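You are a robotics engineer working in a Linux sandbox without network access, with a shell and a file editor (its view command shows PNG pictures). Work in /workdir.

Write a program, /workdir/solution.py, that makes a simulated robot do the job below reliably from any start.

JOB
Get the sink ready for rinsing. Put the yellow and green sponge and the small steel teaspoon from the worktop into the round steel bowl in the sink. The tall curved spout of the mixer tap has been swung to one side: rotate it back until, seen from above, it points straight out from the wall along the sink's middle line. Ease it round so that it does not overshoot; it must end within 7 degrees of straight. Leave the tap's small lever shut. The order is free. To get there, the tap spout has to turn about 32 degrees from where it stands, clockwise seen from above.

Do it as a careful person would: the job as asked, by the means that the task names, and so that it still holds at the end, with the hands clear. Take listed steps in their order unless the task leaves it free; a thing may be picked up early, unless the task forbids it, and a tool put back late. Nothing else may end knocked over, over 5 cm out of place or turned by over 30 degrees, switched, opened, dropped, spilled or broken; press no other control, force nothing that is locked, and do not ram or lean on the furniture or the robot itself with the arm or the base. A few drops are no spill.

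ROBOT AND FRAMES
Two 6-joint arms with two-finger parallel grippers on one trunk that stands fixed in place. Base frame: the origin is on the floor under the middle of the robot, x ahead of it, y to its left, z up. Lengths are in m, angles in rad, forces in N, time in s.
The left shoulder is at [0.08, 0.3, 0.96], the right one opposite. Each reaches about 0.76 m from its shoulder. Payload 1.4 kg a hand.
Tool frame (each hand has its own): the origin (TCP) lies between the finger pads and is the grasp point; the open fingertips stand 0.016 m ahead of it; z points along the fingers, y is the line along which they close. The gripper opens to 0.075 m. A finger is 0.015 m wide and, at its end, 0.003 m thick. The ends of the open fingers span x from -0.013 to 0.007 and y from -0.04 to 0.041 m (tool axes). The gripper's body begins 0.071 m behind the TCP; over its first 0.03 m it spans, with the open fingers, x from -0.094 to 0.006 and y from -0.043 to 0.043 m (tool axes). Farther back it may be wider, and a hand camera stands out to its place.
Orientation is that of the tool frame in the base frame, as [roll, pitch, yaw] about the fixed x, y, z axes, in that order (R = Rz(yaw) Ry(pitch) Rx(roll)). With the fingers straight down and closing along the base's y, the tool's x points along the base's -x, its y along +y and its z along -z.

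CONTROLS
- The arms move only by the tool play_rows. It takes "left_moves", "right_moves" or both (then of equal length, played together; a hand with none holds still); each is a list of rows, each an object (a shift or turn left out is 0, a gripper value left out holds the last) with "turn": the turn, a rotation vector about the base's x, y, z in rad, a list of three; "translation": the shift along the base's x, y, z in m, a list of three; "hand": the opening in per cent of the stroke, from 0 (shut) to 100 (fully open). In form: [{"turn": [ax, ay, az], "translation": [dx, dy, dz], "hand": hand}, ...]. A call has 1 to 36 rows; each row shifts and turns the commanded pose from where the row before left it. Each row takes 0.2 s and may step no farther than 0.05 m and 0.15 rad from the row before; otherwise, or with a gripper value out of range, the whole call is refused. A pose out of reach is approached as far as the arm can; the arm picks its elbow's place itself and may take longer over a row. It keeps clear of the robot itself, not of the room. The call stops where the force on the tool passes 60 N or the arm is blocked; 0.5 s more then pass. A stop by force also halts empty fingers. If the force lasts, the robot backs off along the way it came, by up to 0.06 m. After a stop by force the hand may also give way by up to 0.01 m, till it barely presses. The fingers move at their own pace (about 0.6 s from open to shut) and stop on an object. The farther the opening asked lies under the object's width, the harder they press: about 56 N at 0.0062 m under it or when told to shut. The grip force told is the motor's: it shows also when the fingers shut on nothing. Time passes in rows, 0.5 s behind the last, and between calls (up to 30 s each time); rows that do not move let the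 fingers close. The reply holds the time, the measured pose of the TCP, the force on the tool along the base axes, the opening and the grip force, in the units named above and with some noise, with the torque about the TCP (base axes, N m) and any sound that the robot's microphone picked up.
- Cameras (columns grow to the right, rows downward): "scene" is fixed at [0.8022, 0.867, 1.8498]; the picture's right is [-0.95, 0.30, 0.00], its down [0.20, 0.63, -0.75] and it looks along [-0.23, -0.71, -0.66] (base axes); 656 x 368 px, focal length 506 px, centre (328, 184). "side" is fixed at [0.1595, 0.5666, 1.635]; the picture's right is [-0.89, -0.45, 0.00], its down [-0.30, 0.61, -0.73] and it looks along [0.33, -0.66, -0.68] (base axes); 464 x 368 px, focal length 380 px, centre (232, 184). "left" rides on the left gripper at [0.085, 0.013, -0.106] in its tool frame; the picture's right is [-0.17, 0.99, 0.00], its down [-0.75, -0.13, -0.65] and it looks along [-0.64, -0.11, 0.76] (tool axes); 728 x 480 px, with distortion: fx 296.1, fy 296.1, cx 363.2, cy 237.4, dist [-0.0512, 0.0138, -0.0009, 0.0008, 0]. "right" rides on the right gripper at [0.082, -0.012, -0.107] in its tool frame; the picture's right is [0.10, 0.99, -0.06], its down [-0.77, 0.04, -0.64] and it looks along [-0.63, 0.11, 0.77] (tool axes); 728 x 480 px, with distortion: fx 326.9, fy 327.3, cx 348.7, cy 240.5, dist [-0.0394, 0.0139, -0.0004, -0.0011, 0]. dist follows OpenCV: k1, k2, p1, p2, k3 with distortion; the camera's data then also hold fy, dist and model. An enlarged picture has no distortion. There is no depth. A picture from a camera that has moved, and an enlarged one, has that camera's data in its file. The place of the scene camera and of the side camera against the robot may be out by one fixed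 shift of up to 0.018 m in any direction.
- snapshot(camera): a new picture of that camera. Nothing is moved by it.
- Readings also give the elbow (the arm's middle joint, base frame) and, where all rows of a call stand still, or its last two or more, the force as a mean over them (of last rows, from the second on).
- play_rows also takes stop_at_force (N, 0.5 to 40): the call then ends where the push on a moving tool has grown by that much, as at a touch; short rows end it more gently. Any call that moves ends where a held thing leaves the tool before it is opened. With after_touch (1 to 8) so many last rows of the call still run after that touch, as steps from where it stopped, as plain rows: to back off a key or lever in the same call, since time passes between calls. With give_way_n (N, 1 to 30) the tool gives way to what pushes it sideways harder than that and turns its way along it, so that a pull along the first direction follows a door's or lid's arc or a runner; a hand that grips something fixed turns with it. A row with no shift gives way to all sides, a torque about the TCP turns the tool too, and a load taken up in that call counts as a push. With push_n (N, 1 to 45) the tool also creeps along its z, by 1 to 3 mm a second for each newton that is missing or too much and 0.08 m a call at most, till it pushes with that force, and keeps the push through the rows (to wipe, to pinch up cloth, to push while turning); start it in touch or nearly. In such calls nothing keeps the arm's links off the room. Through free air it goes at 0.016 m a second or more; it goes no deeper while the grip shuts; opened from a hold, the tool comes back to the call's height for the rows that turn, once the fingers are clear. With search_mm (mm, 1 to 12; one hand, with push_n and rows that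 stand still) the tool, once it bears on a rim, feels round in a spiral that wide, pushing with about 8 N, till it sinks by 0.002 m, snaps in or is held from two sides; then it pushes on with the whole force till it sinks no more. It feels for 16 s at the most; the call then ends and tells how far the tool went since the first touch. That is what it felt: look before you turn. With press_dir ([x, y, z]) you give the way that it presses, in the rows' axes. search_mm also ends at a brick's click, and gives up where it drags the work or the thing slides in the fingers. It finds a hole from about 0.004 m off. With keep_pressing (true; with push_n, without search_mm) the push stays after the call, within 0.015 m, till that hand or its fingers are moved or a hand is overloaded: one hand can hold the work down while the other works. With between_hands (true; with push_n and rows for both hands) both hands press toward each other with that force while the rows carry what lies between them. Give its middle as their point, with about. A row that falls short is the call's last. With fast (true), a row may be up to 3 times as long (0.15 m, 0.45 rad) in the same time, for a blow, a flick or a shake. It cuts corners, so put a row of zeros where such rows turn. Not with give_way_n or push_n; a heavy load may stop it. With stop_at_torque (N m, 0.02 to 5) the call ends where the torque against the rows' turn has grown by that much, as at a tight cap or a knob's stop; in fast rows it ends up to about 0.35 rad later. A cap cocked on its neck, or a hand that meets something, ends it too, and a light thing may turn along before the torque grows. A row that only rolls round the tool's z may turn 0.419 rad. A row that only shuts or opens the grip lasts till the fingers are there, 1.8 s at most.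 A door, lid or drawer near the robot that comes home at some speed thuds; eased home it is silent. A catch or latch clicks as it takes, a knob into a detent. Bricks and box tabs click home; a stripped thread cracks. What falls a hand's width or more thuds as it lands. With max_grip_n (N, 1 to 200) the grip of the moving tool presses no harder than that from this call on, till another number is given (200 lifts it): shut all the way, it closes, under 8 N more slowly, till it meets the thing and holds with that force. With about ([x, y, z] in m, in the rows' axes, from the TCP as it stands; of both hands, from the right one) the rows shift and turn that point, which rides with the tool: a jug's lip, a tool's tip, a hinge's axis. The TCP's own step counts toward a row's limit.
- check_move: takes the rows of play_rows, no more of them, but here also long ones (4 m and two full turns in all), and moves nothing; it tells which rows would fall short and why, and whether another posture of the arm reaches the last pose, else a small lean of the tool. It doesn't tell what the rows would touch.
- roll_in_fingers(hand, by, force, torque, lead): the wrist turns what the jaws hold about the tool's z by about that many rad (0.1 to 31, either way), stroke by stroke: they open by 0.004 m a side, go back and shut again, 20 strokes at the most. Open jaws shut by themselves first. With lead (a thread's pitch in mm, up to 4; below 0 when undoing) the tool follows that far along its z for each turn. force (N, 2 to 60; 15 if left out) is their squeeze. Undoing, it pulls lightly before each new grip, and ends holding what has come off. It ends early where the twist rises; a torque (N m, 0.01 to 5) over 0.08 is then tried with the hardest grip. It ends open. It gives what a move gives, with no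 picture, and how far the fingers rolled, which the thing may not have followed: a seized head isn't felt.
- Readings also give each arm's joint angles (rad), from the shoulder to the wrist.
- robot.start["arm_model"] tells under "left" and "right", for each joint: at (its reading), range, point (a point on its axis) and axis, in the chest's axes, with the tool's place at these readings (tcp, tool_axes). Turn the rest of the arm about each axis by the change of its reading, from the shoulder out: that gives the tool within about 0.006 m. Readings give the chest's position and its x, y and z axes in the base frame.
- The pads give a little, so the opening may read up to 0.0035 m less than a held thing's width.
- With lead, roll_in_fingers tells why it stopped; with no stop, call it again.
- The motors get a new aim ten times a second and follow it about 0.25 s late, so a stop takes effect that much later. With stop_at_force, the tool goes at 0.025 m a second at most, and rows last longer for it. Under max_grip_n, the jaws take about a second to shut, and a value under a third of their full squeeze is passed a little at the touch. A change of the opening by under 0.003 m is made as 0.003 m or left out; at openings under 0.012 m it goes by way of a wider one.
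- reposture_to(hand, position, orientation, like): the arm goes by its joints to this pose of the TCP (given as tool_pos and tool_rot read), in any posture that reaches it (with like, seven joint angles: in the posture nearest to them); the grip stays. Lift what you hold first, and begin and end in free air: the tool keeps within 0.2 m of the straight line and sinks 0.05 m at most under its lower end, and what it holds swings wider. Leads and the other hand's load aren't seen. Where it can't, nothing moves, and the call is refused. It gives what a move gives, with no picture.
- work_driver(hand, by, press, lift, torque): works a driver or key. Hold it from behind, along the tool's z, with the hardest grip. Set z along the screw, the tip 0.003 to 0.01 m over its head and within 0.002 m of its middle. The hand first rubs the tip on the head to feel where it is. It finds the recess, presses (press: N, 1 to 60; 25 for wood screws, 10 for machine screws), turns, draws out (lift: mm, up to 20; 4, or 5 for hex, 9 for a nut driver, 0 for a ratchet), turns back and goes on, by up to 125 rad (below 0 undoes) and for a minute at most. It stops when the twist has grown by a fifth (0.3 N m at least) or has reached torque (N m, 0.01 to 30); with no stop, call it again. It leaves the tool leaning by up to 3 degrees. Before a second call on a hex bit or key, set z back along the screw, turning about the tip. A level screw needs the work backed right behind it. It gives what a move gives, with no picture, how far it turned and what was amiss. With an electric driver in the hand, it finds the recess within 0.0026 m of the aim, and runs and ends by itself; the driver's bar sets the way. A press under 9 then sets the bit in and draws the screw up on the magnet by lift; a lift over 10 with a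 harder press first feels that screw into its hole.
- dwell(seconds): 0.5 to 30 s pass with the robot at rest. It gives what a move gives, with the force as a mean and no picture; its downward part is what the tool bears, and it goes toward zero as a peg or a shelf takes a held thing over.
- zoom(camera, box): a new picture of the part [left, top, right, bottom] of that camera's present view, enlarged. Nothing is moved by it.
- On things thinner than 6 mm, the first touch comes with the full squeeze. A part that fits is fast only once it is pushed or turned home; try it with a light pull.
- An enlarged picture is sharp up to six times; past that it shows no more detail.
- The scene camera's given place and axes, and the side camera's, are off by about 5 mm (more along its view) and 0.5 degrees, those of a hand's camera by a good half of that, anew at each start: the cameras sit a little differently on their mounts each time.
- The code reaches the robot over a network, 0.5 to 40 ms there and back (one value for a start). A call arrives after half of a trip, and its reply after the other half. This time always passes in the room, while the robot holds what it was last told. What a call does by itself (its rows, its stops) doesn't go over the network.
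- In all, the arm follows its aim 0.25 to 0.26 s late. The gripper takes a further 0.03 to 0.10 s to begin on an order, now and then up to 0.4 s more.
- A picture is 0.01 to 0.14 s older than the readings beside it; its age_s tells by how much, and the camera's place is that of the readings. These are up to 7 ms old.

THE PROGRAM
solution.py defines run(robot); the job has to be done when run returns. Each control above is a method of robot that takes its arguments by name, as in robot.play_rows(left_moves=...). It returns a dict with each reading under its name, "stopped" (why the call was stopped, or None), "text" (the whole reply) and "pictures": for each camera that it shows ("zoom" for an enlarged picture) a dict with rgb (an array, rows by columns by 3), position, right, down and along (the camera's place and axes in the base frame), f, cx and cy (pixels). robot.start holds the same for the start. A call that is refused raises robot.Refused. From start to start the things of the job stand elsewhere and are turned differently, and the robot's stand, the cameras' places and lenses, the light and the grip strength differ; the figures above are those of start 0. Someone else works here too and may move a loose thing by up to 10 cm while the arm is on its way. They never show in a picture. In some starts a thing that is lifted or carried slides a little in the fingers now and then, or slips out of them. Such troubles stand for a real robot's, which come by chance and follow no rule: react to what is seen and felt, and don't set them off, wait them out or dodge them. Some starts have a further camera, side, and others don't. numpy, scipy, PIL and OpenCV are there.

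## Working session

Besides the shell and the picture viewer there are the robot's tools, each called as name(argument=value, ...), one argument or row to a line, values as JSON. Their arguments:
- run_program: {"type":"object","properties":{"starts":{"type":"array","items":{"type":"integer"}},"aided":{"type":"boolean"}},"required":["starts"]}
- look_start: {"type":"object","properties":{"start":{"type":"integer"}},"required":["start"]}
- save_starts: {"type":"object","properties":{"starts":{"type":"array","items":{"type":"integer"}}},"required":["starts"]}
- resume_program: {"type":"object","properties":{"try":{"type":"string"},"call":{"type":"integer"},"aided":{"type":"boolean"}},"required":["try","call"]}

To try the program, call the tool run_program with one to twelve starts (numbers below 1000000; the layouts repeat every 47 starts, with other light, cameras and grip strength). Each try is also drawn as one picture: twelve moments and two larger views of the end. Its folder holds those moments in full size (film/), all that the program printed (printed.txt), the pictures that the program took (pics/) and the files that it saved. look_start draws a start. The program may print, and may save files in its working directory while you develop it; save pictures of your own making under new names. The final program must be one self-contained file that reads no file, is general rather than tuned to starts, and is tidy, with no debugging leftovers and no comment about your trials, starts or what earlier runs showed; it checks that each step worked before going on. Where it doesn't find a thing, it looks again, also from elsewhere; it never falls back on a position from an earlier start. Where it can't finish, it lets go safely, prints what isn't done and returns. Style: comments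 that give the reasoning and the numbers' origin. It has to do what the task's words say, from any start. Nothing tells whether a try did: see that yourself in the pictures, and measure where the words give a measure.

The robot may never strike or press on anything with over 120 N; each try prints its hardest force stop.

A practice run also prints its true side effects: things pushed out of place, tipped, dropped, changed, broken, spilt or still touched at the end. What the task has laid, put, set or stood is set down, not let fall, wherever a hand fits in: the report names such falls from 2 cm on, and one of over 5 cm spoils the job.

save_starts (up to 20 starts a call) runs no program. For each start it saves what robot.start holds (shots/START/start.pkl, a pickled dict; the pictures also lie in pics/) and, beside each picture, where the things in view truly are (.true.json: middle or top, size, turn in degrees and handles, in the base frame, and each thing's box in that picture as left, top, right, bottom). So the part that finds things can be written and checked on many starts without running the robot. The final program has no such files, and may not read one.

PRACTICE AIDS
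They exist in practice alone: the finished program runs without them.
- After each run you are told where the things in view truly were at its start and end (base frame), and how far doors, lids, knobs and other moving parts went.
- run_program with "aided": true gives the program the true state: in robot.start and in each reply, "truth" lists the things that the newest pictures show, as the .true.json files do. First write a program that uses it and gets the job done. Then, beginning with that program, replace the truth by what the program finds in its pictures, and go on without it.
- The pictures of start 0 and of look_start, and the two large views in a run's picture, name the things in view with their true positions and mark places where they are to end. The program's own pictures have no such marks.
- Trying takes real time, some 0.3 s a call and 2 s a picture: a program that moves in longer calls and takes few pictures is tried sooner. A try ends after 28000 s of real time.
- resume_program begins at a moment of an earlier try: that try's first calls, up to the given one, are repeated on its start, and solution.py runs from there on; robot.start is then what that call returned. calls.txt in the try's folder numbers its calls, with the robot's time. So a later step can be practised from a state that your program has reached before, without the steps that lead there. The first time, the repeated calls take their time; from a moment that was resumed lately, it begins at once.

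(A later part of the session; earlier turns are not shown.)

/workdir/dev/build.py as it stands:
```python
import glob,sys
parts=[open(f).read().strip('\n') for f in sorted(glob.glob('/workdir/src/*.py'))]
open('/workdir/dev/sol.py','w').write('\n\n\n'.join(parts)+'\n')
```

run_program(
  starts=[49,61,68,20,23,26,27,28,47,54],
  aided=true,
)

```text
start 49: the program ran to its end; ended at 526 s after 242 calls; force stops 0; side effects: none; picture: runs/024_start49/film.png
truly, at the start (base frame, m): sponge middle [0.483, -0.146, 0.907]; steel mixing bowl middle [0.658, 0.182, 0.786], turned 179.0 degrees; teaspoon middle [0.645, -0.214, 0.898], turned 38.0 degrees; tap spout middle [0.842, 0.194, 1.156], turned to 32.0 degrees (shut 0.0, open 60.0); dish brush middle [0.561, -0.517, 0.91], turned -106.0 degrees; top drawer middle [0.668, -0.407, 0.763], slid to 0.0 (shut 0.0, open 0.463)
truly, at the end (base frame, m): sponge middle [0.648, 0.188, 0.747]; steel mixing bowl middle [0.657, 0.182, 0.786], turned 179.0 degrees; teaspoon middle [0.645, 0.198, 0.769], turned -53.0 degrees; tap spout middle [0.827, 0.231, 1.156], turned to 1.7 degrees (shut 0.0, open 60.0); dish brush middle [0.561, -0.517, 0.91], turned -106.0 degrees
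truly, parts that move: tap spout turns from 0 (shut) to 60 (open) degrees: 32 at the start, 1.7 to 32.3 on the way, 1.7 at the end; top drawer slides from 0 (shut) to 463 (open) mm: 0 at the start, 0 to 0 on the way, 0 at the end; kettle switch turns from 0 (shut) to 14 (open) degrees: 0 at the start, 0 to 0 on the way, 0 at the end; spray bottle trigger turns from 0 (shut) to 20 (open) degrees: -0 at the start, -0 to -0 on the way, -0 at the end; kettle lid turns from 0 (shut) to 82 (open) degrees: -0 at the start, -0 to -0 on the way, -0 at the end; washing-up liquid pump slides from 0 (shut) to 13 (open) mm: -0 at the start, -0 to -0 on the way, -0 at the end; second drawer slides from 0 (shut) to 463 (open) mm: 0 at the start, 0 to 0 on the way, 0 at the end; tap lever turns from 0 (shut) to 40 (open) degrees: 0 at the start, 0 to 0 on the way, 0 at the end
Done: sponge and teaspoon lie in the bowl, and the spout stands 2.0 degrees off straight.

start 61: the program ran to its end; ended at 400 s after 200 calls; force stops 0; side effects: teaspoon was let fall 3 cm into its place; picture: runs/024_start61/film.png
truly, at the start (base frame, m): sponge middle [0.4, -0.173, 0.928]; steel mixing bowl middle [0.656, 0.112, 0.804], turned -130.0 degrees; teaspoon middle [0.596, -0.243, 0.918], turned 54.0 degrees; tap spout middle [0.79, 0.167, 1.184], turned to 32.0 degrees (shut 0.0, open 60.0); dish brush middle [0.423, -0.49, 0.931], turned -89.0 degrees; top drawer middle [0.614, -0.45, 0.78], slid to 0.0 (shut 0.0, open 0.475); plug middle [0.83, 0.406, 0.927], turned -87.0 degrees; tap lever middle [0.858, 0.155, 0.983], turned to 0.0 degrees (shut 0.0, open 40.0); second drawer middle [0.614, -0.45, 0.636], slid to 0.0 (shut 0.0, open 0.475); kettle switch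 middle [0.68, -0.526, 0.949], turned to 0.0 degrees (shut 0.0, open 14.0)
truly, at the end (base frame, m): sponge middle [0.636, 0.116, 0.769]; steel mixing bowl middle [0.655, 0.113, 0.804], turned -130.0 degrees; teaspoon middle [0.674, 0.079, 0.774], turned 55.0 degrees; tap spout middle [0.775, 0.205, 1.184], turned to 1.7 degrees (shut 0.0, open 60.0); dish brush middle [0.423, -0.49, 0.931], turned -89.0 degrees
truly, parts that move: tap spout turns from 0 (shut) to 60 (open) degrees: 32 at the start, 1.7 to 33.6 on the way, 1.7 at the end; top drawer slides from 0 (shut) to 475 (open) mm: 0 at the start, 0 to 0 on the way, 0 at the end; tap lever turns from 0 (shut) to 40 (open) degrees: 0 at the start, 0 to 0 on the way, 0 at the end; second drawer slides from 0 (shut) to 475 (open) mm: 0 at the start, 0 to 0 on the way, 0 at the end; kettle switch turns from 0 (shut) to 14 (open) degrees: 0 at the start, 0 to 0 on the way, 0 at the end; spray bottle trigger turns from 0 (shut) to 20 (open) degrees: -0 at the start, -0 to -0 on the way, -0 at the end; kettle lid turns from 0 (shut) to 82 (open) degrees: -0 at the start, -0 to -0 on the way, -0 at the end; washing-up liquid pump slides from 0 (shut) to 13 (open) mm: -0 at the start, -0 to -0 on the way, -0 at the end
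Done: sponge and teaspoon lie in the bowl, and the spout stands 2.0 degrees off straight.

start 68: the program ran to its end; ended at 582 s after 276 calls; force stops 0; side effects: none; picture: runs/024_start68/film.png
truly, at the start (base frame, m): sponge middle [0.546, -0.171, 0.946]; steel mixing bowl middle [0.577, 0.303, 0.82], turned -117.0 degrees; teaspoon middle [0.565, -0.065, 0.936], turned -140.0 degrees; tap spout middle [0.804, 0.235, 1.206], turned to 32.0 degrees (shut 0.0, open 60.0); dish brush middle [0.492, -0.481, 0.95], turned -131.0 degrees
truly, at the end (base frame, m): sponge middle [0.562, 0.303, 0.78]; steel mixing bowl middle [0.574, 0.303, 0.82], turned -115.0 degrees; teaspoon middle [0.572, 0.318, 0.799], turned 109.0 degrees; tap spout middle [0.789, 0.273, 1.206], turned to 2.5 degrees (shut 0.0, open 60.0); dish brush middle [0.492, -0.481, 0.95], turned -131.0 degrees
truly, parts that move: tap spout turns from 0 (shut) to 60 (open) degrees: 32 at the start, 2.5 to 32.7 on the way, 2.5 at the end; spray bottle trigger turns from 0 (shut) to 20 (open) degrees: -0 at the start, -0 to -0 on the way, -0 at the end; washing-up liquid pump slides from 0 (shut) to 13 (open) mm: -0 at the start, -0 to -0 on the way, -0 at the end; top drawer slides from 0 (shut) to 484 (open) mm: 0 at the start, 0 to 0 on the way, 0 at the end; kettle switch turns from 0 (shut) to 14 (open) degrees: 0 at the start, 0 to 0 on the way, 0 at the end; kettle lid turns from 0 (shut) to 82 (open) degrees: -0 at the start, -0 to -0 on the way, -0 at the end; tap lever turns from 0 (shut) to 40 (open) degrees: 0 at the start, 0 to 0 on the way, 0 at the end; left sink cupboard door turns from 0 (shut) to 94 (open) degrees: 0 at the start, 0 to 0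 on the way, 0 at the end
Setback: the sponge clings to the right hand.
Setback: the left hand does not see the teaspoon where it was.
Done: sponge and teaspoon lie in the bowl, and the spout stands 2.5 degrees off straight.

start 20: the program ran to its end; ended at 569 s after 262 calls; force stops 0; side effects: none; picture: runs/024_start20/film.png
truly, at the start (base frame, m): sponge middle [0.381, -0.259, 0.927]; steel mixing bowl middle [0.649, 0.109, 0.803], turned -135.0 degrees; teaspoon middle [0.518, -0.277, 0.918], turned 158.0 degrees; tap spout middle [0.835, 0.046, 1.183], turned to 32.0 degrees (shut 0.0, open 60.0); dish brush middle [0.369, -0.498, 0.931], turned -109.0 degrees; kettle switch middle [0.58, -0.608, 0.949], turned to 0.0 degrees (shut 0.0, open 14.0); top drawer middle [0.532, -0.52, 0.779], slid to 0.0 (shut 0.0, open 0.475); kettle base plug middle [0.513, -0.812, 1.081], turned 173.0 degrees; kettle base cord middle [0.567, -0.753, 0.943]
truly, at the end (base frame, m): sponge middle [0.65, 0.113, 0.761]; steel mixing bowl middle [0.649, 0.109, 0.803], turned -135.0 degrees; teaspoon middle [0.638, 0.124, 0.781], turned 119.0 degrees; tap spout middle [0.828, 0.087, 1.183], turned to 1.2 degrees (shut 0.0, open 60.0); dish brush middle [0.369, -0.498, 0.931], turned -109.0 degrees
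truly, parts that move: tap spout turns from 0 (shut) to 60 (open) degrees: 32 at the start, 1.2 to 32.2 on the way, 1.2 at the end; kettle switch turns from 0 (shut) to 14 (open) degrees: 0 at the start, 0 to 0 on the way, 0 at the end; top drawer slides from 0 (shut) to 475 (open) mm: 0 at the start, 0 to 0 on the way, 0 at the end; spray bottle trigger turns from 0 (shut) to 20 (open) degrees: -0 at the start, -0 to -0 on the way, -0 at the end; kettle lid turns from 0 (shut) to 82 (open) degrees: -0 at the start, -0 to -0 on the way, -0 at the end; washing-up liquid pump slides from 0 (shut) to 13 (open) mm: -0 at the start, -0 to -0 on the way, -0 at the end; tap lever turns from 0 (shut) to 40 (open) degrees: 0 at the start, 0 to 0 on the way, 0 at the end; second drawer slides from 0 (shut) to 475 (open) mm: 0 at the start, 0 to 0 on the way, 0 at the end
Setback: the left hand does not see the sponge where it was.
Done: sponge and teaspoon lie in the bowl, and the spout stands 2.0 degrees off straight.

start 23: the program ran to its end; ended at 529 s after 239 calls; force stops 0; side effects: none; picture: runs/024_start23/film.png
truly, at the start (base frame, m): sponge middle [0.375, -0.232, 0.93]; steel mixing bowl middle [0.685, 0.187, 0.806], turned -11.0 degrees; teaspoon middle [0.483, -0.185, 0.92], turned 100.0 degrees; tap spout middle [0.825, 0.101, 1.186], turned to 32.0 degrees (shut 0.0, open 60.0); dish brush middle [0.431, -0.558, 0.932], turned -48.0 degrees; kettle switch middle [0.62, -0.57, 0.951], turned to 0.0 degrees (shut 0.0, open 14.0); top drawer middle [0.565, -0.486, 0.782], slid to 0.0 (shut 0.0, open 0.475)
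truly, at the end (base frame, m): sponge middle [0.683, 0.197, 0.764]; steel mixing bowl middle [0.679, 0.192, 0.806], turned -11.0 degrees; teaspoon middle [0.665, 0.201, 0.784], turned 138.0 degrees; tap spout middle [0.814, 0.14, 1.186], turned to 1.4 degrees (shut 0.0, open 60.0); dish brush middle [0.431, -0.558, 0.932], turned -48.0 degrees
truly, parts that move: tap spout turns from 0 (shut) to 60 (open) degrees: 32 at the start, 1.4 to 32.1 on the way, 1.4 at the end; kettle switch turns from 0 (shut) to 14 (open) degrees: 0 at the start, 0 to 0 on the way, 0 at the end; top drawer slides from 0 (shut) to 475 (open) mm: 0 at the start, 0 to 0 on the way, 0 at the end; spray bottle trigger turns from 0 (shut) to 20 (open) degrees: -0 at the start, -0 to -0 on the way, -0 at the end; washing-up liquid pump slides from 0 (shut) to 13 (open) mm: -0 at the start, -0 to -0 on the way, -0 at the end; second drawer slides from 0 (shut) to 475 (open) mm: 0 at the start, 0 to 0 on the way, 0 at the end; kettle lid turns from 0 (shut) to 82 (open) degrees: -0 at the start, -0 to -0 on the way, -0 at the end; tap lever turns from 0 (shut) to 40 (open) degrees: 0 at the start, 0 to 0 on the way, 0 at the end
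Setback: the sponge clings to the right hand.
Done: sponge and teaspoon lie in the bowl, and the spout stands 3.0 degrees off straight.

start 26: the program ran to its end; ended at 418 s after 208 calls; force stops 0; side effects: none; picture: runs/024_start26/film.png
truly, at the start (base frame, m): sponge middle [0.411, -0.196, 0.91]; steel mixing bowl middle [0.647, 0.001, 0.788], turned -125.0 degrees; teaspoon middle [0.512, -0.416, 0.9], turned 87.0 degrees; tap spout middle [0.828, 0.039, 1.16], turned to 32.0 degrees (shut 0.0, open 60.0); dish brush middle [0.367, -0.634, 0.913], turned -88.0 degrees; kettle switch middle [0.602, -0.609, 0.931], turned to 0.0 degrees (shut 0.0, open 14.0); top drawer middle [0.552, -0.525, 0.765], slid to 0.0 (shut 0.0, open 0.465)
truly, at the end (base frame, m): sponge middle [0.645, -0.005, 0.749]; steel mixing bowl middle [0.642, 0.004, 0.788], turned -125.0 degrees; teaspoon middle [0.632, 0.027, 0.774], turned -64.0 degrees; tap spout middle [0.819, 0.077, 1.16], turned to 2.3 degrees (shut 0.0, open 60.0); dish brush middle [0.367, -0.634, 0.913], turned -88.0 degrees
truly, parts that move: tap spout turns from 0 (shut) to 60 (open) degrees: 32 at the start, 2.3 to 32.2 on the way, 2.3 at the end; kettle switch turns from 0 (shut) to 14 (open) degrees: 0 at the start, 0 to 0 on the way, 0 at the end; top drawer slides from 0 (shut) to 465 (open) mm: 0 at the start, 0 to 0 on the way, 0 at the end; spray bottle trigger turns from 0 (shut) to 20 (open) degrees: -0 at the start, -0 to -0 on the way, -0 at the end; kettle lid turns from 0 (shut) to 82 (open) degrees: -0 at the start, -0 to -0 on the way, -0 at the end; washing-up liquid pump slides from 0 (shut) to 13 (open) mm: -0 at the start, -0 to -0 on the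 way, -0 at the end; tap lever turns from 0 (shut) to 40 (open) degrees: 0 at the start, 0 to 0 on the way, 0 at the end
Setback: the sponge clings to the left hand.
Done: sponge and teaspoon lie in the bowl, and the spout stands 3.0 degrees off straight.

start 27: the program ran to its end; ended at 541 s after 238 calls; force stops 0; side effects: none; picture: runs/024_start27/film.png
truly, at the start (base frame, m): sponge middle [0.465, -0.306, 0.897]; steel mixing bowl middle [0.661, 0.16, 0.776], turned -109.0 degrees; teaspoon middle [0.494, -0.15, 0.888], turned 94.0 degrees; tap spout middle [0.795, 0.19, 1.146], turned to 32.0 degrees (shut 0.0, open 60.0); dish brush middle [0.491, -0.536, 0.899], turned -88.0 degrees; top drawer middle [0.596, -0.403, 0.753], slid to 0.0 (shut 0.0, open 0.463); plug middle [0.843, 0.412, 0.896], turned -87.0 degrees; tap lever middle [0.86, 0.176, 0.951], turned to 0.0 degrees (shut 0.0, open 40.0); kettle switch middle [0.657, -0.479, 0.918], turned to 0.0 degrees (shut 0.0, open 14.0); second drawer middle [0.596, -0.403, 0.613], slid to 0.0 (shut 0.0, open 0.463)
truly, at the end (base frame, m): sponge middle [0.657, 0.163, 0.735]; steel mixing bowl middle [0.661, 0.16, 0.776], turned -109.0 degrees; teaspoon middle [0.63, 0.154, 0.752], turned 122.0 degrees; tap spout middle [0.782, 0.228, 1.146], turned to 1.8 degrees (shut 0.0, open 60.0); dish brush middle [0.491, -0.536, 0.899], turned -88.0 degrees
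truly, parts that move: tap spout turns from 0 (shut) to 60 (open) degrees: 32 at the start, 1.8 to 32.3 on the way, 1.8 at the end; top drawer slides from 0 (shut) to 463 (open) mm: 0 at the start, 0 to 0 on the way, 0 at the end; tap lever turns from 0 (shut) to 40 (open) degrees: 0 at the start, 0 to 0 on the way, 0 at the end; kettle switch turns from 0 (shut) to 14 (open) degrees: 0 at the start, 0 to 0 on the way, 0 at the end; second drawer slides from 0 (shut) to 463 (open) mm: 0 at the start, 0 to 0 on the way, 0 at the end; kettle lid turns from 0 (shut) to 82 (open) degrees: -0 at the start, -0 to -0 on the way, -0 at the end; spray bottle trigger turns from 0 (shut) to 20 (open) degrees: -0 at the start, -0 to -0 on the way, -0 at the end; washing-up liquid pump slides from 0 (shut) to 13 (open) mm: -0 at the start, -0 to -0 on the way, -0 at the end
Setback: something holds the left hand back.
Done: sponge and teaspoon lie in the bowl, and the spout stands 2.0 degrees off straight.

start 28: the program did not end by itself; ended at 287 s after 161 calls; force stops 0; side effects: none; picture: runs/024_start28/film.png
truly, at the start (base frame, m): sponge middle [0.433, -0.091, 0.958]; steel mixing bowl middle [0.637, 0.253, 0.831], turned 133.0 degrees; teaspoon middle [0.573, -0.241, 0.949], turned 113.0 degrees; tap spout middle [0.826, 0.264, 1.221], turned to 32.0 degrees (shut 0.0, open 60.0); dish brush middle [0.47, -0.437, 0.961], turned -75.0 degrees
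truly, at the end (base frame, m): sponge middle [0.615, 0.271, 0.799]; steel mixing bowl middle [0.637, 0.253, 0.831], turned 133.0 degrees; teaspoon middle [0.43, -0.019, 0.949], turned 137.0 degrees; tap spout middle [0.826, 0.264, 1.221], turned to 32.0 degrees (shut 0.0, open 60.0); dish brush middle [0.47, -0.437, 0.961], turned -75.0 degrees
truly, parts that move: tap spout turns from 0 (shut) to 60 (open) degrees: 32 at the start, 32 to 32 on the way, 32 at the end; kettle switch turns from 0 (shut) to 14 (open) degrees: 0 at the start, 0 to 0 on the way, 0 at the end; spray bottle trigger turns from 0 (shut) to 20 (open) degrees: -0 at the start, -0 to -0 on the way, -0 at the end; top drawer slides from 0 (shut) to 487 (open) mm: 0 at the start, 0 to 0 on the way, 0 at the end; kettle lid turns from 0 (shut) to 82 (open) degrees: -0 at the start, -0 to -0 on the way, -0 at the end; washing-up liquid pump slides from 0 (shut) to 13 (open) mm: -0 at the start, -0 to -0 on the way, -0 at the end; tap lever turns from 0 (shut) to 40 (open) degrees: 0 at the start, 0 to 0 on the way, 0 at the end; second drawer slides from 0 (shut) to 487 (open) mm: 0 at the start, 0 to 0 on the way, 0 at the end

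start 47: the program ran to its end; ended at 695 s after 303 calls; force stops 0; side effects: none; picture: runs/024_start47/film.png
truly, at the start (base frame, m): sponge middle [0.422, -0.247, 0.903]; steel mixing bowl middle [0.617, 0.104, 0.782], turned -43.0 degrees; teaspoon middle [0.457, -0.398, 0.894], turned -9.0 degrees; tap spout middle [0.766, 0.098, 1.152], turned to 32.0 degrees (shut 0.0, open 60.0); dish brush middle [0.395, -0.631, 0.906], turned -71.0 degrees; kettle switch middle [0.57, -0.556, 0.924], turned to 0.0 degrees (shut 0.0, open 14.0); top drawer middle [0.516, -0.475, 0.759], slid to 0.0 (shut 0.0, open 0.463); kettle base plug middle [0.52, -0.76, 1.052], turned 178.0 degrees; kettle base cord middle [0.567, -0.698, 0.918]; kettle lid middle [0.666, -0.509, 1.096], turned to -0.0 degrees (shut 0.0, open 82.0); kettle middle [0.664, -0.536, 0.998], turned -92.0 degrees; dish rack middle [0.611, 0.616, 0.948], turned -6.0 degrees
truly, at the end (base frame, m): sponge middle [0.599, 0.124, 0.751]; steel mixing bowl middle [0.617, 0.104, 0.782], turned -43.0 degrees; teaspoon middle [0.601, 0.099, 0.764], turned 39.0 degrees; tap spout middle [0.756, 0.137, 1.152], turned to 1.5 degrees (shut 0.0, open 60.0); dish brush middle [0.395, -0.631, 0.906], turned -71.0 degrees; top drawer middle [0.516, -0.475, 0.759], slid to 0.0 (shut 0.0, open 0.463); kettle switch middle [0.57, -0.556, 0.924], turned to 0.0 degrees (shut 0.0, open 14.0)
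truly, parts that move: tap spout turns from 0 (shut) to 60 (open) degrees: 32 at the start, 1.5 to 32.6 on the way, 1.5 at the end; kettle switch turns from 0 (shut) to 14 (open) degrees: 0 at the start, 0 to 0 on the way, 0 at the end; top drawer slides from 0 (shut) to 463 (open) mm: 0 at the start, 0 to 0 on the way, 0 at the end; kettle lid turns from 0 (shut) to 82 (open) degrees: -0 at the start, -0 to -0 on the way, -0 at the end; spray bottle trigger turns from 0 (shut) to 20 (open) degrees: -0 at the start, -0 to -0 on the way, -0 at the end; second drawer slides from 0 (shut) to 463 (open) mm: 0 at the start, 0 to 0 on the way, 0 at the end; washing-up liquid pump slides from 0 (shut) to 13 (open) mm: -0 at the start, -0 to -0 on the way, -0 at the end; tap lever turns from 0 (shut) to 40 (open) degrees: 0 at the start, 0 to 0 on the way, 0 at the end
Setback: the right arm was stopped: stopped in row 10 (right hand): the held thing left the tool; the commanded pose is now the measured one.
Setback: the right arm was stopped: stopped in row 11 (right hand): the held thing left the tool; the commanded pose is now the measured one.
Setback: the right arm was stopped: stopped in row 16 (right hand): the held thing left the tool; the commanded pose is now the measured one.
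Done: sponge and teaspoon lie in the bowl, and the spout stands 1.5 degrees off straight.

start 54: the program ran to its end; ended at 524 s after 269 calls; force stops 0; side effects: none; picture: runs/024_start54/film.png
truly, at the start (base frame, m): sponge middle [0.393, 0.055, 0.958]; steel mixing bowl middle [0.747, 0.333, 0.831], turned 156.0 degrees; teaspoon middle [0.575, -0.154, 0.949], turned -151.0 degrees; tap spout middle [0.865, 0.263, 1.221], turned to 32.0 degrees (shut 0.0, open 60.0); dish brush middle [0.395, -0.476, 0.961], turned -79.0 degrees; kettle base plug middle [0.531, -0.616, 1.116], turned 173.0 degrees; kettle base cord middle [0.586, -0.556, 0.974]; kettle switch middle [0.601, -0.407, 0.98], turned to 0.0 degrees (shut 0.0, open 14.0); top drawer middle [0.551, -0.317, 0.807], slid to 0.0 (shut 0.0, open 0.488)
truly, at the end (base frame, m): sponge middle [0.743, 0.33, 0.788]; steel mixing bowl middle [0.743, 0.334, 0.831], turned 156.0 degrees; teaspoon middle [0.725, 0.329, 0.808], turned -163.0 degrees; tap spout middle [0.857, 0.304, 1.221], turned to 1.3 degrees (shut 0.0, open 60.0); dish brush middle [0.395, -0.476, 0.961], turned -79.0 degrees; top drawer middle [0.551, -0.317, 0.807], slid to 0.0 (shut 0.0, open 0.488); kettle switch middle [0.601, -0.407, 0.98], turned to 0.0 degrees (shut 0.0, open 14.0); kettle base cord middle [0.586, -0.556, 0.974]; kettle base plug middle [0.531, -0.616, 1.116], turned 173.0 degrees
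truly, parts that move: tap spout turns from 0 (shut) to 60 (open) degrees: 32 at the start, 1.3 to 32.9 on the way, 1.3 at the end; kettle switch turns from 0 (shut) to 14 (open) degrees: 0 at the start, 0 to 0 on the way, 0 at the end; top drawer slides from 0 (shut) to 488 (open) mm: 0 at the start, 0 to 0 on the way, 0 at the end; kettle lid turns from 0 (shut) to 82 (open) degrees: -0 at the start, -0 to -0 on the way, -0 at the end; spray bottle trigger turns from 0 (shut) to 20 (open) degrees: -0 at the start, -0 to -0 on the way, -0 at the end; washing-up liquid pump slides from 0 (shut) to 13 (open) mm: -0 at the start, -0 to -0 on the way, -0 at the end; tap lever turns from 0 (shut) to 40 (open) degrees: 0 at the start, 0 to 0 on the way, 0 at the end; second drawer slides from 0 (shut) to 488 (open) mm: 0 at the start, 0 to 0 on the way, 0 at the end
Setback: the left hand does not see the sponge where it was.
Done: sponge and teaspoon lie in the bowl, and the spout stands 2.0 degrees off straight.
```

```bash
cd /workdir; ls; ls runs | tail -30; wc -l src/*.py; cat dev/tr.sh; cat dev/mk.sh
```

```text
dev
pics
runs
shots
solution.py
src
start0
015_start5
016_start10
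016_start11
016_start12
016_start14
016_start15
016_start18
016_start2
016_start21
016_start3
016_start6
016_start60
016_start9
017_start2
018_start2
019_start10
020_start2
021_start10
022_start2
023_start2
024_start20
024_start23
024_start26
024_start27
024_start28
024_start47
024_start49
024_start54
024_start61
024_start68
  281 src/a_geometry.py
  232 src/b_sink.py
  283 src/c_worktop.py
  109 src/d_calibration.py
  135 src/e_room.py
  305 src/f_planner.py
  113 src/g_arms.py
  414 src/h_job.py
 1872 total
# usage: tr.sh run pattern
grep -E "$2" /workdir/runs/$1/trace.txt | sed -E 's/array//g; s/ +/ /g; s/\[ /[/g' | cut -c1-${3:-120}
cd /workdir/dev && python3 build.py && python3 lint.py && (cat sol.py; echo "SNAPS=${1:-0}"; cat hooks.py) > ../solution.py && python3 -c "import sys;sys.path.insert(0,'/workdir');import solution" && wc -l ../solution.py
```

```bash
cd /workdir; cat src/h_job.py
```

```text
# ---------------------------------------------------------------------- the job

# Speeds of the tool in m/s: empty, with a load, near things, and with the spout.
FREE, LADEN, GENTLE, EASING = 0.16, 0.1, 0.04, 0.02
WORKTOP_SPOTS = combinations(np.arange(FRONT_EDGE, WALL, 0.02), np.arange(-0.8, 0.4, 0.02), [0])
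RIGHT_OF_SINK = WORKTOP_SPOTS[(WORKTOP_SPOTS[:, 1] < -0.24) & (WORKTOP_SPOTS[:, 0] < -0.06)]
TAP_SPOTS = combinations(np.arange(-0.22, 0.04, 0.02), np.arange(-0.18, 0.08, 0.02),
                         np.arange(0.08, 0.39, 0.02))
BASIN_SPOTS = WORKTOP_SPOTS[outside_of(BASIN, WORKTOP_SPOTS) < -0.01] - 0.04 * UP
# The squeeze for each thing, and the opening under which the fingers hold nothing.
GRIP_FORCE = {"sponge": 4, "teaspoon": 30, "spout": 8}
LEAST_WIDTH = {"sponge": 0.008, "teaspoon": 0.0012, "spout": 0.012}


class Job:
    def __init__(self, robot):
        self.robot = robot
        self.arms = {hand: Arm(robot, hand) for hand in ROOT}
        self.loads = dict.fromkeys(ROOT)
        self.room = Room()
        # The first and the latest top view of the scene camera.
        self.reference = self.scene = None
        self.calibration = self.planner = self.empty_bowl = None
        # The last thing that a hand's camera could not make out from close by.
        self.unseen = None

    # ---- moving

    def follow(self, hand, waypoints, speed):
        self.arms[hand].follow(waypoints - self.calibration.errors[hand][:6], speed)

    def steer(self, hand, waypoints, speed=GENTLE, lead=0.02):
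        """From the first waypoint exactly to the last, checking the way at every half leg."""
        halves = (np.repeat(waypoints, 2, 0)[1:-1] + np.repeat(waypoints, 2, 0)[2:]) / 2
        self.arms[hand].steer(halves - self.calibration.errors[hand][:6], speed, lead)

    def travel(self, hand, goal):
        arm, load = self.arms[hand], self.loads[hand]
        start = arm.course + self.calibration.errors[hand][:6]
        if length(goal - start) > 0.002:
            # Until it has been measured, a hand may be 3.5 cm from where it is read.
            margin = 0.025 if self.calibration.knows(hand) else 0.05
            corners = self.planner.path(hand, start, goal, arm.opening, load, margin)
            self.follow(hand, corners[1:], FREE if load is None else LADEN)

    def park(self, hand):
        self.travel(hand, PARKED + self.calibration.errors[hand][:6])

    def reach(self, hand, goal):
        self.park(OTHER[hand])
        self.travel(hand, goal)

    # ---- looking

    def snapshot(self, camera):
        return View(self.robot.snapshot(camera=camera)["pictures"][camera])

    def enlarged(self, camera, whole, spots, detail):
        """The part of a view that shows the spots, with about detail pixels a metre."""
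        spots = spots[whole.shows(spots)]
        if len(spots) == 0:
            return whole
        frame = np.array(whole.rgb.shape[1::-1])
        size = np.rint(frame / np.clip(detail / np.median(whole.pixels_per_metre(spots)), 1.5, 6))
        pixels = whole.pixels(spots)
        step = 0.9 * size
        counts = np.ptp(pixels, axis=0) // step + 1
        first = (pixels.min(0) + pixels.max(0) - counts * step) / 2
        tiles = []
        for index in np.unique((pixels - first) // step, axis=0):
            corner = np.clip(first + (index + 0.5) * step - size / 2, 0, frame - size).astype(int)
            box = [int(edge) for edge in (*corner, *corner + size)]
            tile = View(self.robot.zoom(camera=camera, box=box)["pictures"]["zoom"])
            tiles.append(tile.posed(whole.position, whole.axes))
        return stitched(whole, tiles)

    def scene_view(self, spots, detail):
        fitted = self.reference.view
        return self.enlarged("scene", self.snapshot("scene").posed(fitted.position, fitted.axes),
                             spots, detail)

    def camera_pose(self, hand):
        arm, calibration = self.arms[hand], self.calibration
        return calibration.camera(calibration.sink, calibration.errors[hand], hand,
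                                  joints_for(hand, *arm.pose), arm.mount)

    def hand_view(self, hand):
        """A picture of the hand camera. Where it shows the speckle, it is posed by that and
        improves the calibration."""
        arm = self.arms[hand]
        view = self.snapshot(hand).posed(*self.camera_pose(hand))
        measured = pose_on_speckle(self.reference, view,
                                   0.02 if self.calibration.knows(hand) > 1 else 0.055)
        if measured is None:
            return view
        self.calibration.add(hand, joints_for(hand, *arm.pose), arm.mount, *measured)
        return measured[0]

    def overview(self, hand, earlier):
        """The worktop right of the sink from well above, from a posture unlike the earlier ones."""
        spots = RIGHT_OF_SINK[::5]
        earlier.append(self.planner.viewpoint(
            hand, self.arms[hand].mount, spots,
            lambda _, steepness: np.minimum(steepness / 0.6, 1) / len(spots), 0.035, earlier))
        self.reach(hand, earlier[-1])
        return Top(self.enlarged(hand, self.hand_view(hand), RIGHT_OF_SINK, 1900))

    def look_at_scene(self):
        """A new top view with both arms out of the way; returns what is in the bowl."""
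        for hand in ROOT:
            self.park(hand)
        self.scene = Top(self.scene_view(np.vstack([RIGHT_OF_SINK, BASIN_SPOTS]), 2400))
        self.note_bowl(find_bowl(self.scene.view))
        contents = BowlPicture(self.scene, self.room.bowl)
        self.room.bed = contents.sponge(self.empty_bowl)
        return contents

    def note_bowl(self, bowl):
        if bowl is not None:
            self.room.bowl = bowl

    def map_worktop(self, tops):
        self.room.lying = {}
        for name, finder in FINDERS.items():
            for top in tops:
                known = self.room.lying.get(name)
                seen = finder(top, known)
                if seen and (known is None or seen.certainty > known.certainty):
                    self.room.lying[name] = seen
        self.room.carve(tops)

    # ---- getting ready

    def survey(self):
        """Take both arms out of the picture, and find the sink and what stands around it."""
        for arm in self.arms.values():
            arm.rise()
            arm.follow([PARKED], FREE)
        for _ in range(3):
            given = self.snapshot("scene")
            view, agreement = fit_camera(self.enlarged("scene", search_sink(given),
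                                                       np.vstack([WORKTOP_SPOTS, TAP_SPOTS]), 2400))
            self.room.bowl, self.room.spout = find_bowl(view), find_spout([(view, 0.0015)])
            if agreement > 0.5 and self.room.bowl is not None and self.room.spout is not None:
                break
        else:
            raise Trouble("the sink with its bowl and tap was not found")
        self.reference = self.scene = Top(view)
        self.calibration = Calibration(given, view)
        self.planner = Planner(self.room, self.calibration)
        self.empty_bowl = BowlPicture(self.scene, self.room.bowl)
        self.map_worktop([self.scene])

    def calibrate(self, hand):
        """Look closely at bare worktop from four postures that differ as much as may be."""
        bare = WORKTOP_SPOTS[self.reference.shows_bare(WORKTOP_SPOTS[None])[0]][::3]
        earlier = []
        for _ in range(8):
            with attempt():
                # Full marks for 25 spots (3 dm²) seen as well as from 0.3 m straight above.
                earlier.append(self.planner.viewpoint(
                    hand, self.arms[hand].mount, bare,
                    lambda distance, steepness: np.clip(0.3 * steepness / distance, 0, 1) ** 2 / 25,
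                    0.03 if self.calibration.knows(hand) else 0.055, earlier))
                self.reach(hand, earlier[-1])
                self.hand_view(hand)
            if self.calibration.knows(hand) == 4:
                return
        if not self.calibration.knows(hand):
            raise Trouble(f"the {hand} hand's camera could not be matched to the worktop")

    # ---- sponge and teaspoon

    def find(self, name):
        """Where a thing lies. The hands' cameras see what the bottles hide from the scene's."""
        tops, earlier = [self.scene], []
        for hand in ("right", "left", "right"):
            with attempt():
                tops.append(self.overview(hand, earlier))
            self.map_worktop(tops)
            if name in self.room.lying and self.room.lying[name].sure:
                break
        if name not in self.room.lying:
            raise Trouble(f"the {name} was not found on the worktop")
        return self.room.lying[name]

    def choose(self, thing):
        """The hand and the plan that get the thing into the bowl, or a step nearer to it."""
        planner, least, best = self.planner, np.inf, None
        # Laying it down and taking it anew weighs as four just tolerable things, dragging as ten.
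        for extra, plan_for in ((0, planner.grip_for_bowl), (4, planner.grip_for_relay), (10, planner.drag)):
            for hand in ROOT if extra < least else ():
                plan = plan_for(hand, thing)
                if plan.cost < min(WORKABLE, least - extra):
                    least, best = plan.cost + extra, (hand, plan)
        if best is None:
            raise Trouble(f"no hand can safely get at the {thing.name}")
        return best

    def sight(self, hand, thing):
        """The thing as the hand's camera sees it, and the same as the arm has to aim at it."""
        view = self.hand_view(hand)
        seen = FINDERS[thing.name](Top(view), thing)
        if seen is None:
            # The picture may cut it off, or be too flat: then the other cameras find it there again.
            whole = view.shows(placed(thing.position, thing.axes, 1.2 * thing_balls(thing)[:, :3])).all()
            again = self.unseen and thing.lies_as(self.unseen)
            self.unseen = seen = thing
            if not thing.sure or (whole and not again):
                raise Trouble(f"the {hand} hand does not see the {thing.name} where it was")
        # Its place counts from the camera, so what the calibration misses cancels.
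        position, axes = self.camera_pose(hand)
        return seen, seen.moved(position + axes @ view.axes.T @ (seen.position - view.position), seen.axes)

    def approach(self, thing):
        """Bring a hand just over the thing. Its camera checks twice on the way in that the
        thing still lies where the plan has it, and corrects the aim."""
        for _ in range(3):
            hand, plan = self.choose(thing)
            # The camera has to look between the fingers.
            self.arms[hand].set_fingers(max(plan.opening, 0.05))
            self.reach(hand, plan.joints[0])
            for last_look in (False, True):
                seen, target = self.sight(hand, thing)
                if not seen.lies_as(thing):
                    break
                plan = self.planner.aimed(hand, plan, target)
                if last_look:
                    return hand, plan
                self.steer(hand, plan.joints[:2])
            if not seen.sure:
                break
            thing = self.room.lying[thing.name] = seen
        raise Trouble(f"the {thing.name} does not stay where it was seen")

    def holds(self, hand, name):
        return LEAST_WIDTH[name] < self.arms[hand].width

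    def check_grip(self, hand, name):
        if not self.holds(hand, name):
            raise Trouble(f"the {name} is not in the {hand} hand")

    def take(self, hand, name, plan):
        self.arms[hand].set_fingers(0, GRIP_FORCE[name])
        self.loads[hand] = plan.load
        del self.room.lying[name]
        self.follow(hand, plan.joints[::-1], GENTLE)
        self.check_grip(hand, name)

    def lay(self, hand, name, joints, opening):
        """Carry the load along a way in, open the fingers where it rests, and back out."""
        arm = self.arms[hand]
        self.travel(hand, joints[0])
        self.check_grip(hand, name)
        laden = self.snapshot(hand)
        for caught in (False, True, True):
            self.steer(hand, joints)
            if caught:
                arm.set_fingers(0, GRIP_FORCE[name])
            # Wider than for taking, so that the spoon's bowl passes between the fingers.
            arm.set_fingers(min(opening + 0.008, STROKE))
            self.loads[hand] = None
            self.follow(hand, joints[::-1], GENTLE)
            # The sponge can catch on an open finger; a new light grip, down there, frees it.
            if name != "sponge" or not still_in_sight(laden, self.snapshot(hand)):
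                return
        raise Trouble(f"the {name} clings to the {hand} hand")

    def lay_in_bowl(self, hand, name, plan):
        """The hand's own camera measures the bowl from just above: the margins in there are
        small, and the bowl may have been moved."""
        for _ in range(3):
            release = self.planner.release(hand, plan.load, plan.opening)
            if release.cost > WORKABLE:
                break
            self.travel(hand, release.joints[0])
            expected = self.room.bowl
            bowl = find_bowl(self.snapshot(hand).posed(*self.camera_pose(hand)), 0.016)
            if bowl is None or length(bowl - expected) > 0.025:
                # A ring so far off may be a reflection, so the scene camera has the last word.
                bowl = find_bowl(self.scene_view(BASIN_SPOTS, 2400))
            self.note_bowl(bowl)
            aimed = self.planner.releases(hand, plan.load, plan.opening, *release.numbers[:, None])
            if length(self.room.bowl - expected) < 0.025 and aimed.cost[0] < release.cost + 1.5:
                self.lay(hand, name, aimed.joints[0], plan.opening)
                return
        raise Trouble(f"the {hand} hand cannot get into the bowl")

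    def put_back(self, hand, name, plan):
        """After a mishap, let go safely: what the hand still holds goes back to where it lay."""
        for _ in range(3):
            if self.loads[hand] is not None and self.holds(hand, name):
                with attempt():
                    self.lay(hand, name, plan.joints, plan.opening)
        self.arms[hand].set_fingers(plan.opening)
        self.loads[hand] = None

    def transfer(self, name):
        """Lay the thing into the bowl, or bring it to where a hand can do that next."""
        hand, plan = self.approach(self.find(name))
        self.arms[hand].set_fingers(plan.opening)
        self.steer(hand, plan.joints[1:])
        if "drawn" in plan:
            ends = Posture(hand, np.array([plan.joints[-1], plan.drawn[-1]]))
            self.follow(hand, joints_for(hand, np.linspace(*ends.tcp, 6), ends.axes[0]), EASING)
            self.follow(hand, plan.drawn[::-1], GENTLE)
            del self.room.lying[name]
            return
        try:
            self.take(hand, name, plan)
            if "down" in plan:
                self.lay(hand, name, plan.down, plan.opening)
            else:
                self.lay_in_bowl(hand, name, plan)
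        except Trouble:
            self.put_back(hand, name, plan)
            raise

    def put_in_bowl(self, name):
        before = BowlPicture(self.scene, self.room.bowl)
        for _ in range(10):
            with attempt():
                self.transfer(name)
            added = self.look_at_scene().shows_more_than(before)
            inside = self.room.bed is not None if name == "sponge" else added
            outside = FINDERS[name](self.scene)
            if inside and name not in self.room.lying and not (outside and outside.sure):
                return
        raise Trouble(f"the {name} is not seen in the bowl")

    # ---- the tap

    def measure_spout(self):
        views = []
        for hand in ROOT:
            self.park(hand)
        for hand in ROOT:
            whole = self.snapshot(hand).posed(*self.camera_pose(hand))
            views.append((self.enlarged(hand, whole, TAP_SPOTS, 1000), 0.012))
        angle = find_spout(views + [(self.scene_view(TAP_SPOTS, 1200), 0.0015)])
        if angle is None:
            raise Trouble("the spout was not found")
        self.room.spout = angle
        return angle

    def swing_spout(self, angle, lead):
        """Take the spout between the fingers just above its mouth and lead it slowly round to
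        straight. It trails the soft hand by a degree or two, so it stops just short."""
        plans = {hand: self.planner.sweep(hand, angle, 0.0) for hand in ROOT}
        hand = min(plans, key=lambda hand: plans[hand].cost)
        arm, joints = self.arms[hand], plans[hand].joints
        if plans[hand].cost > WORKABLE:
            raise Trouble("no hand reaches the spout")
        arm.set_fingers(SPOUT_OPENING)
        self.reach(hand, joints[0])
        try:
            self.steer(hand, np.linspace(*joints[:2], 3))
            arm.set_fingers(0, GRIP_FORCE["spout"])
            self.check_grip(hand, "spout")
            # Clamped, the tube would wind up the wrist and then slip. With 2 mm of play on each
            # side it turns freely in the fingers, yet cannot run ahead.
            arm.set_fingers(arm.width + 0.004)
            unloaded = arm.trim
            self.steer(hand, joints[1:-1], EASING, lead)
            self.room.spout = 0.0
            # The push is taken back first, or the hand would spring on as it opens.
            arm.follow([arm.course], GENTLE, unloaded)
        finally:
            # Wherever the hand has got to, it leaves straight back along its fingers.
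            arm.set_fingers(SPOUT_OPENING)
            posture = Posture(hand, arm.course + self.calibration.errors[hand][:6])
            self.follow(hand, joints_for(hand, posture.tcp - [[0.03], [0.06]] * posture.axes[:, 2],
                                         posture.axes), GENTLE)

    def straighten_spout(self):
        angle = self.measure_spout()
        # Each go may push harder than the one before, in case the swivel is stiff.
        for lead in (0.025, 0.04, 0.055, 0.07):
            # The cameras give the angle to about 2 degrees; 7 are allowed.
            if abs(angle) < np.radians(4.1):
                return
            with attempt():
                self.swing_spout(angle, lead)
            angle = self.measure_spout()
        if abs(angle) > np.radians(5):
            raise Trouble(f"the spout stands {np.degrees(angle):.0f} degrees off straight")


def run(robot):
    job = Job(robot)
    try:
        job.survey()
        for hand in ("right", "left"):
            job.calibrate(hand)
    except Trouble as trouble:
        print(f"Nothing is done: {trouble}.")
        return
    undone = {"sponge": None, "teaspoon": None, "spout": None}
    # The sponge comes first, as a soft bed for the spoon, and has a second turn in case the
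    # spoon lay in its way. The spout comes last: once straight, it hangs over the bowl.
    for name in ("sponge", "teaspoon", "sponge", "spout"):
        try:
            if name == "spout":
                job.straighten_spout()
            elif name in undone:
                job.put_in_bowl(name)
            undone.pop(name, None)
        except Trouble as trouble:
            undone[name] = trouble
    for name, trouble in undone.items():
        print(f"Not done with the {name}: {trouble}.")
    if not undone:
        print("Done: sponge and teaspoon lie in the bowl, and the spout stands "
              f"{abs(np.degrees(job.room.spout)):.1f} degrees off straight.")
```

```bash
cd /workdir; for s in 20 23 26 27 28 47 49 54 61 68; do echo "== $s"; bash dev/tr.sh 024_start$s "insight|STOP|real|Setback" 140; cat runs/024_start$s/printed.txt | cut -c1-140 | head -12; done
```

```text
== 20
 238 insight False 9643 6495 0.11
 565 real 1398s 537 MB
Setback: the left hand does not see the sponge where it was.
Done: sponge and teaspoon lie in the bowl, and the spout stands 2.0 degrees off straight.
== 23
 177 insight True 29827 25203 0.41
 198 insight True 29827 25048 0.42
 218 insight True 29827 25187 0.41
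 309 insight False 11808 4830 0.12
 526 real 1309s 448 MB
Setback: the sponge clings to the right hand.
Done: sponge and teaspoon lie in the bowl, and the spout stands 3.0 degrees off straight.
== 26
 177 insight True 7622 7058 0.14
 202 insight True 7622 7182 0.14
 226 insight True 7622 7502 0.17
 418 real 1084s 536 MB
Setback: the sponge clings to the left hand.
Done: sponge and teaspoon lie in the bowl, and the spout stands 3.0 degrees off straight.
== 27
 204 insight False 27506 18696 0.31
 299 insight False 13179 6136 0.09
 540 real 1315s 434 MB
Setback: something holds the left hand back.
Done: sponge and teaspoon lie in the bowl, and the spout stands 2.0 degrees off straight.
== 28
 180 insight False 23509 12094 0.18
== 47
 176 insight False 11570 5577 0.02
 264 STOP at [-393.8 -552.2 51. ]
 353 STOP at [-417.5 -553.1 59.3]
 450 STOP at [-430.7 -540.5 71.5]
 693 real 1596s 569 MB
Setback: the right arm was stopped: stopped in row 10 (right hand): the held thing left the tool; the commanded pose is now the measured one
Setback: the right arm was stopped: stopped in row 11 (right hand): the held thing left the tool; the commanded pose is now the measured one
Setback: the right arm was stopped: stopped in row 16 (right hand): the held thing left the tool; the commanded pose is now the measured one
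Done: sponge and teaspoon lie in the bowl, and the spout stands 1.5 degrees off straight.
== 49
 186 insight False 15610 9595 0.09
 523 real 1202s 578 MB
Done: sponge and teaspoon lie in the bowl, and the spout stands 2.0 degrees off straight.
== 54
 249 insight False 12806 5163 0.00
 524 real 1252s 593 MB
Setback: the left hand does not see the sponge where it was.
Done: sponge and teaspoon lie in the bowl, and the spout stands 2.0 degrees off straight.
== 61
 207 insight False 18887 13359 0.31
 399 real 928s 541 MB
Done: sponge and teaspoon lie in the bowl, and the spout stands 2.0 degrees off straight.
== 68
 192 insight True 15780 14487 0.17
 212 insight True 15780 14432 0.17
 233 insight True 15780 14513 0.17
 332 insight False 19148 9166 0.13
 582 real 1475s 501 MB
Setback: the sponge clings to the right hand.
Setback: the left hand does not see the teaspoon where it was.
Done: sponge and teaspoon lie in the bowl, and the spout stands 2.5 degrees off straight.
```

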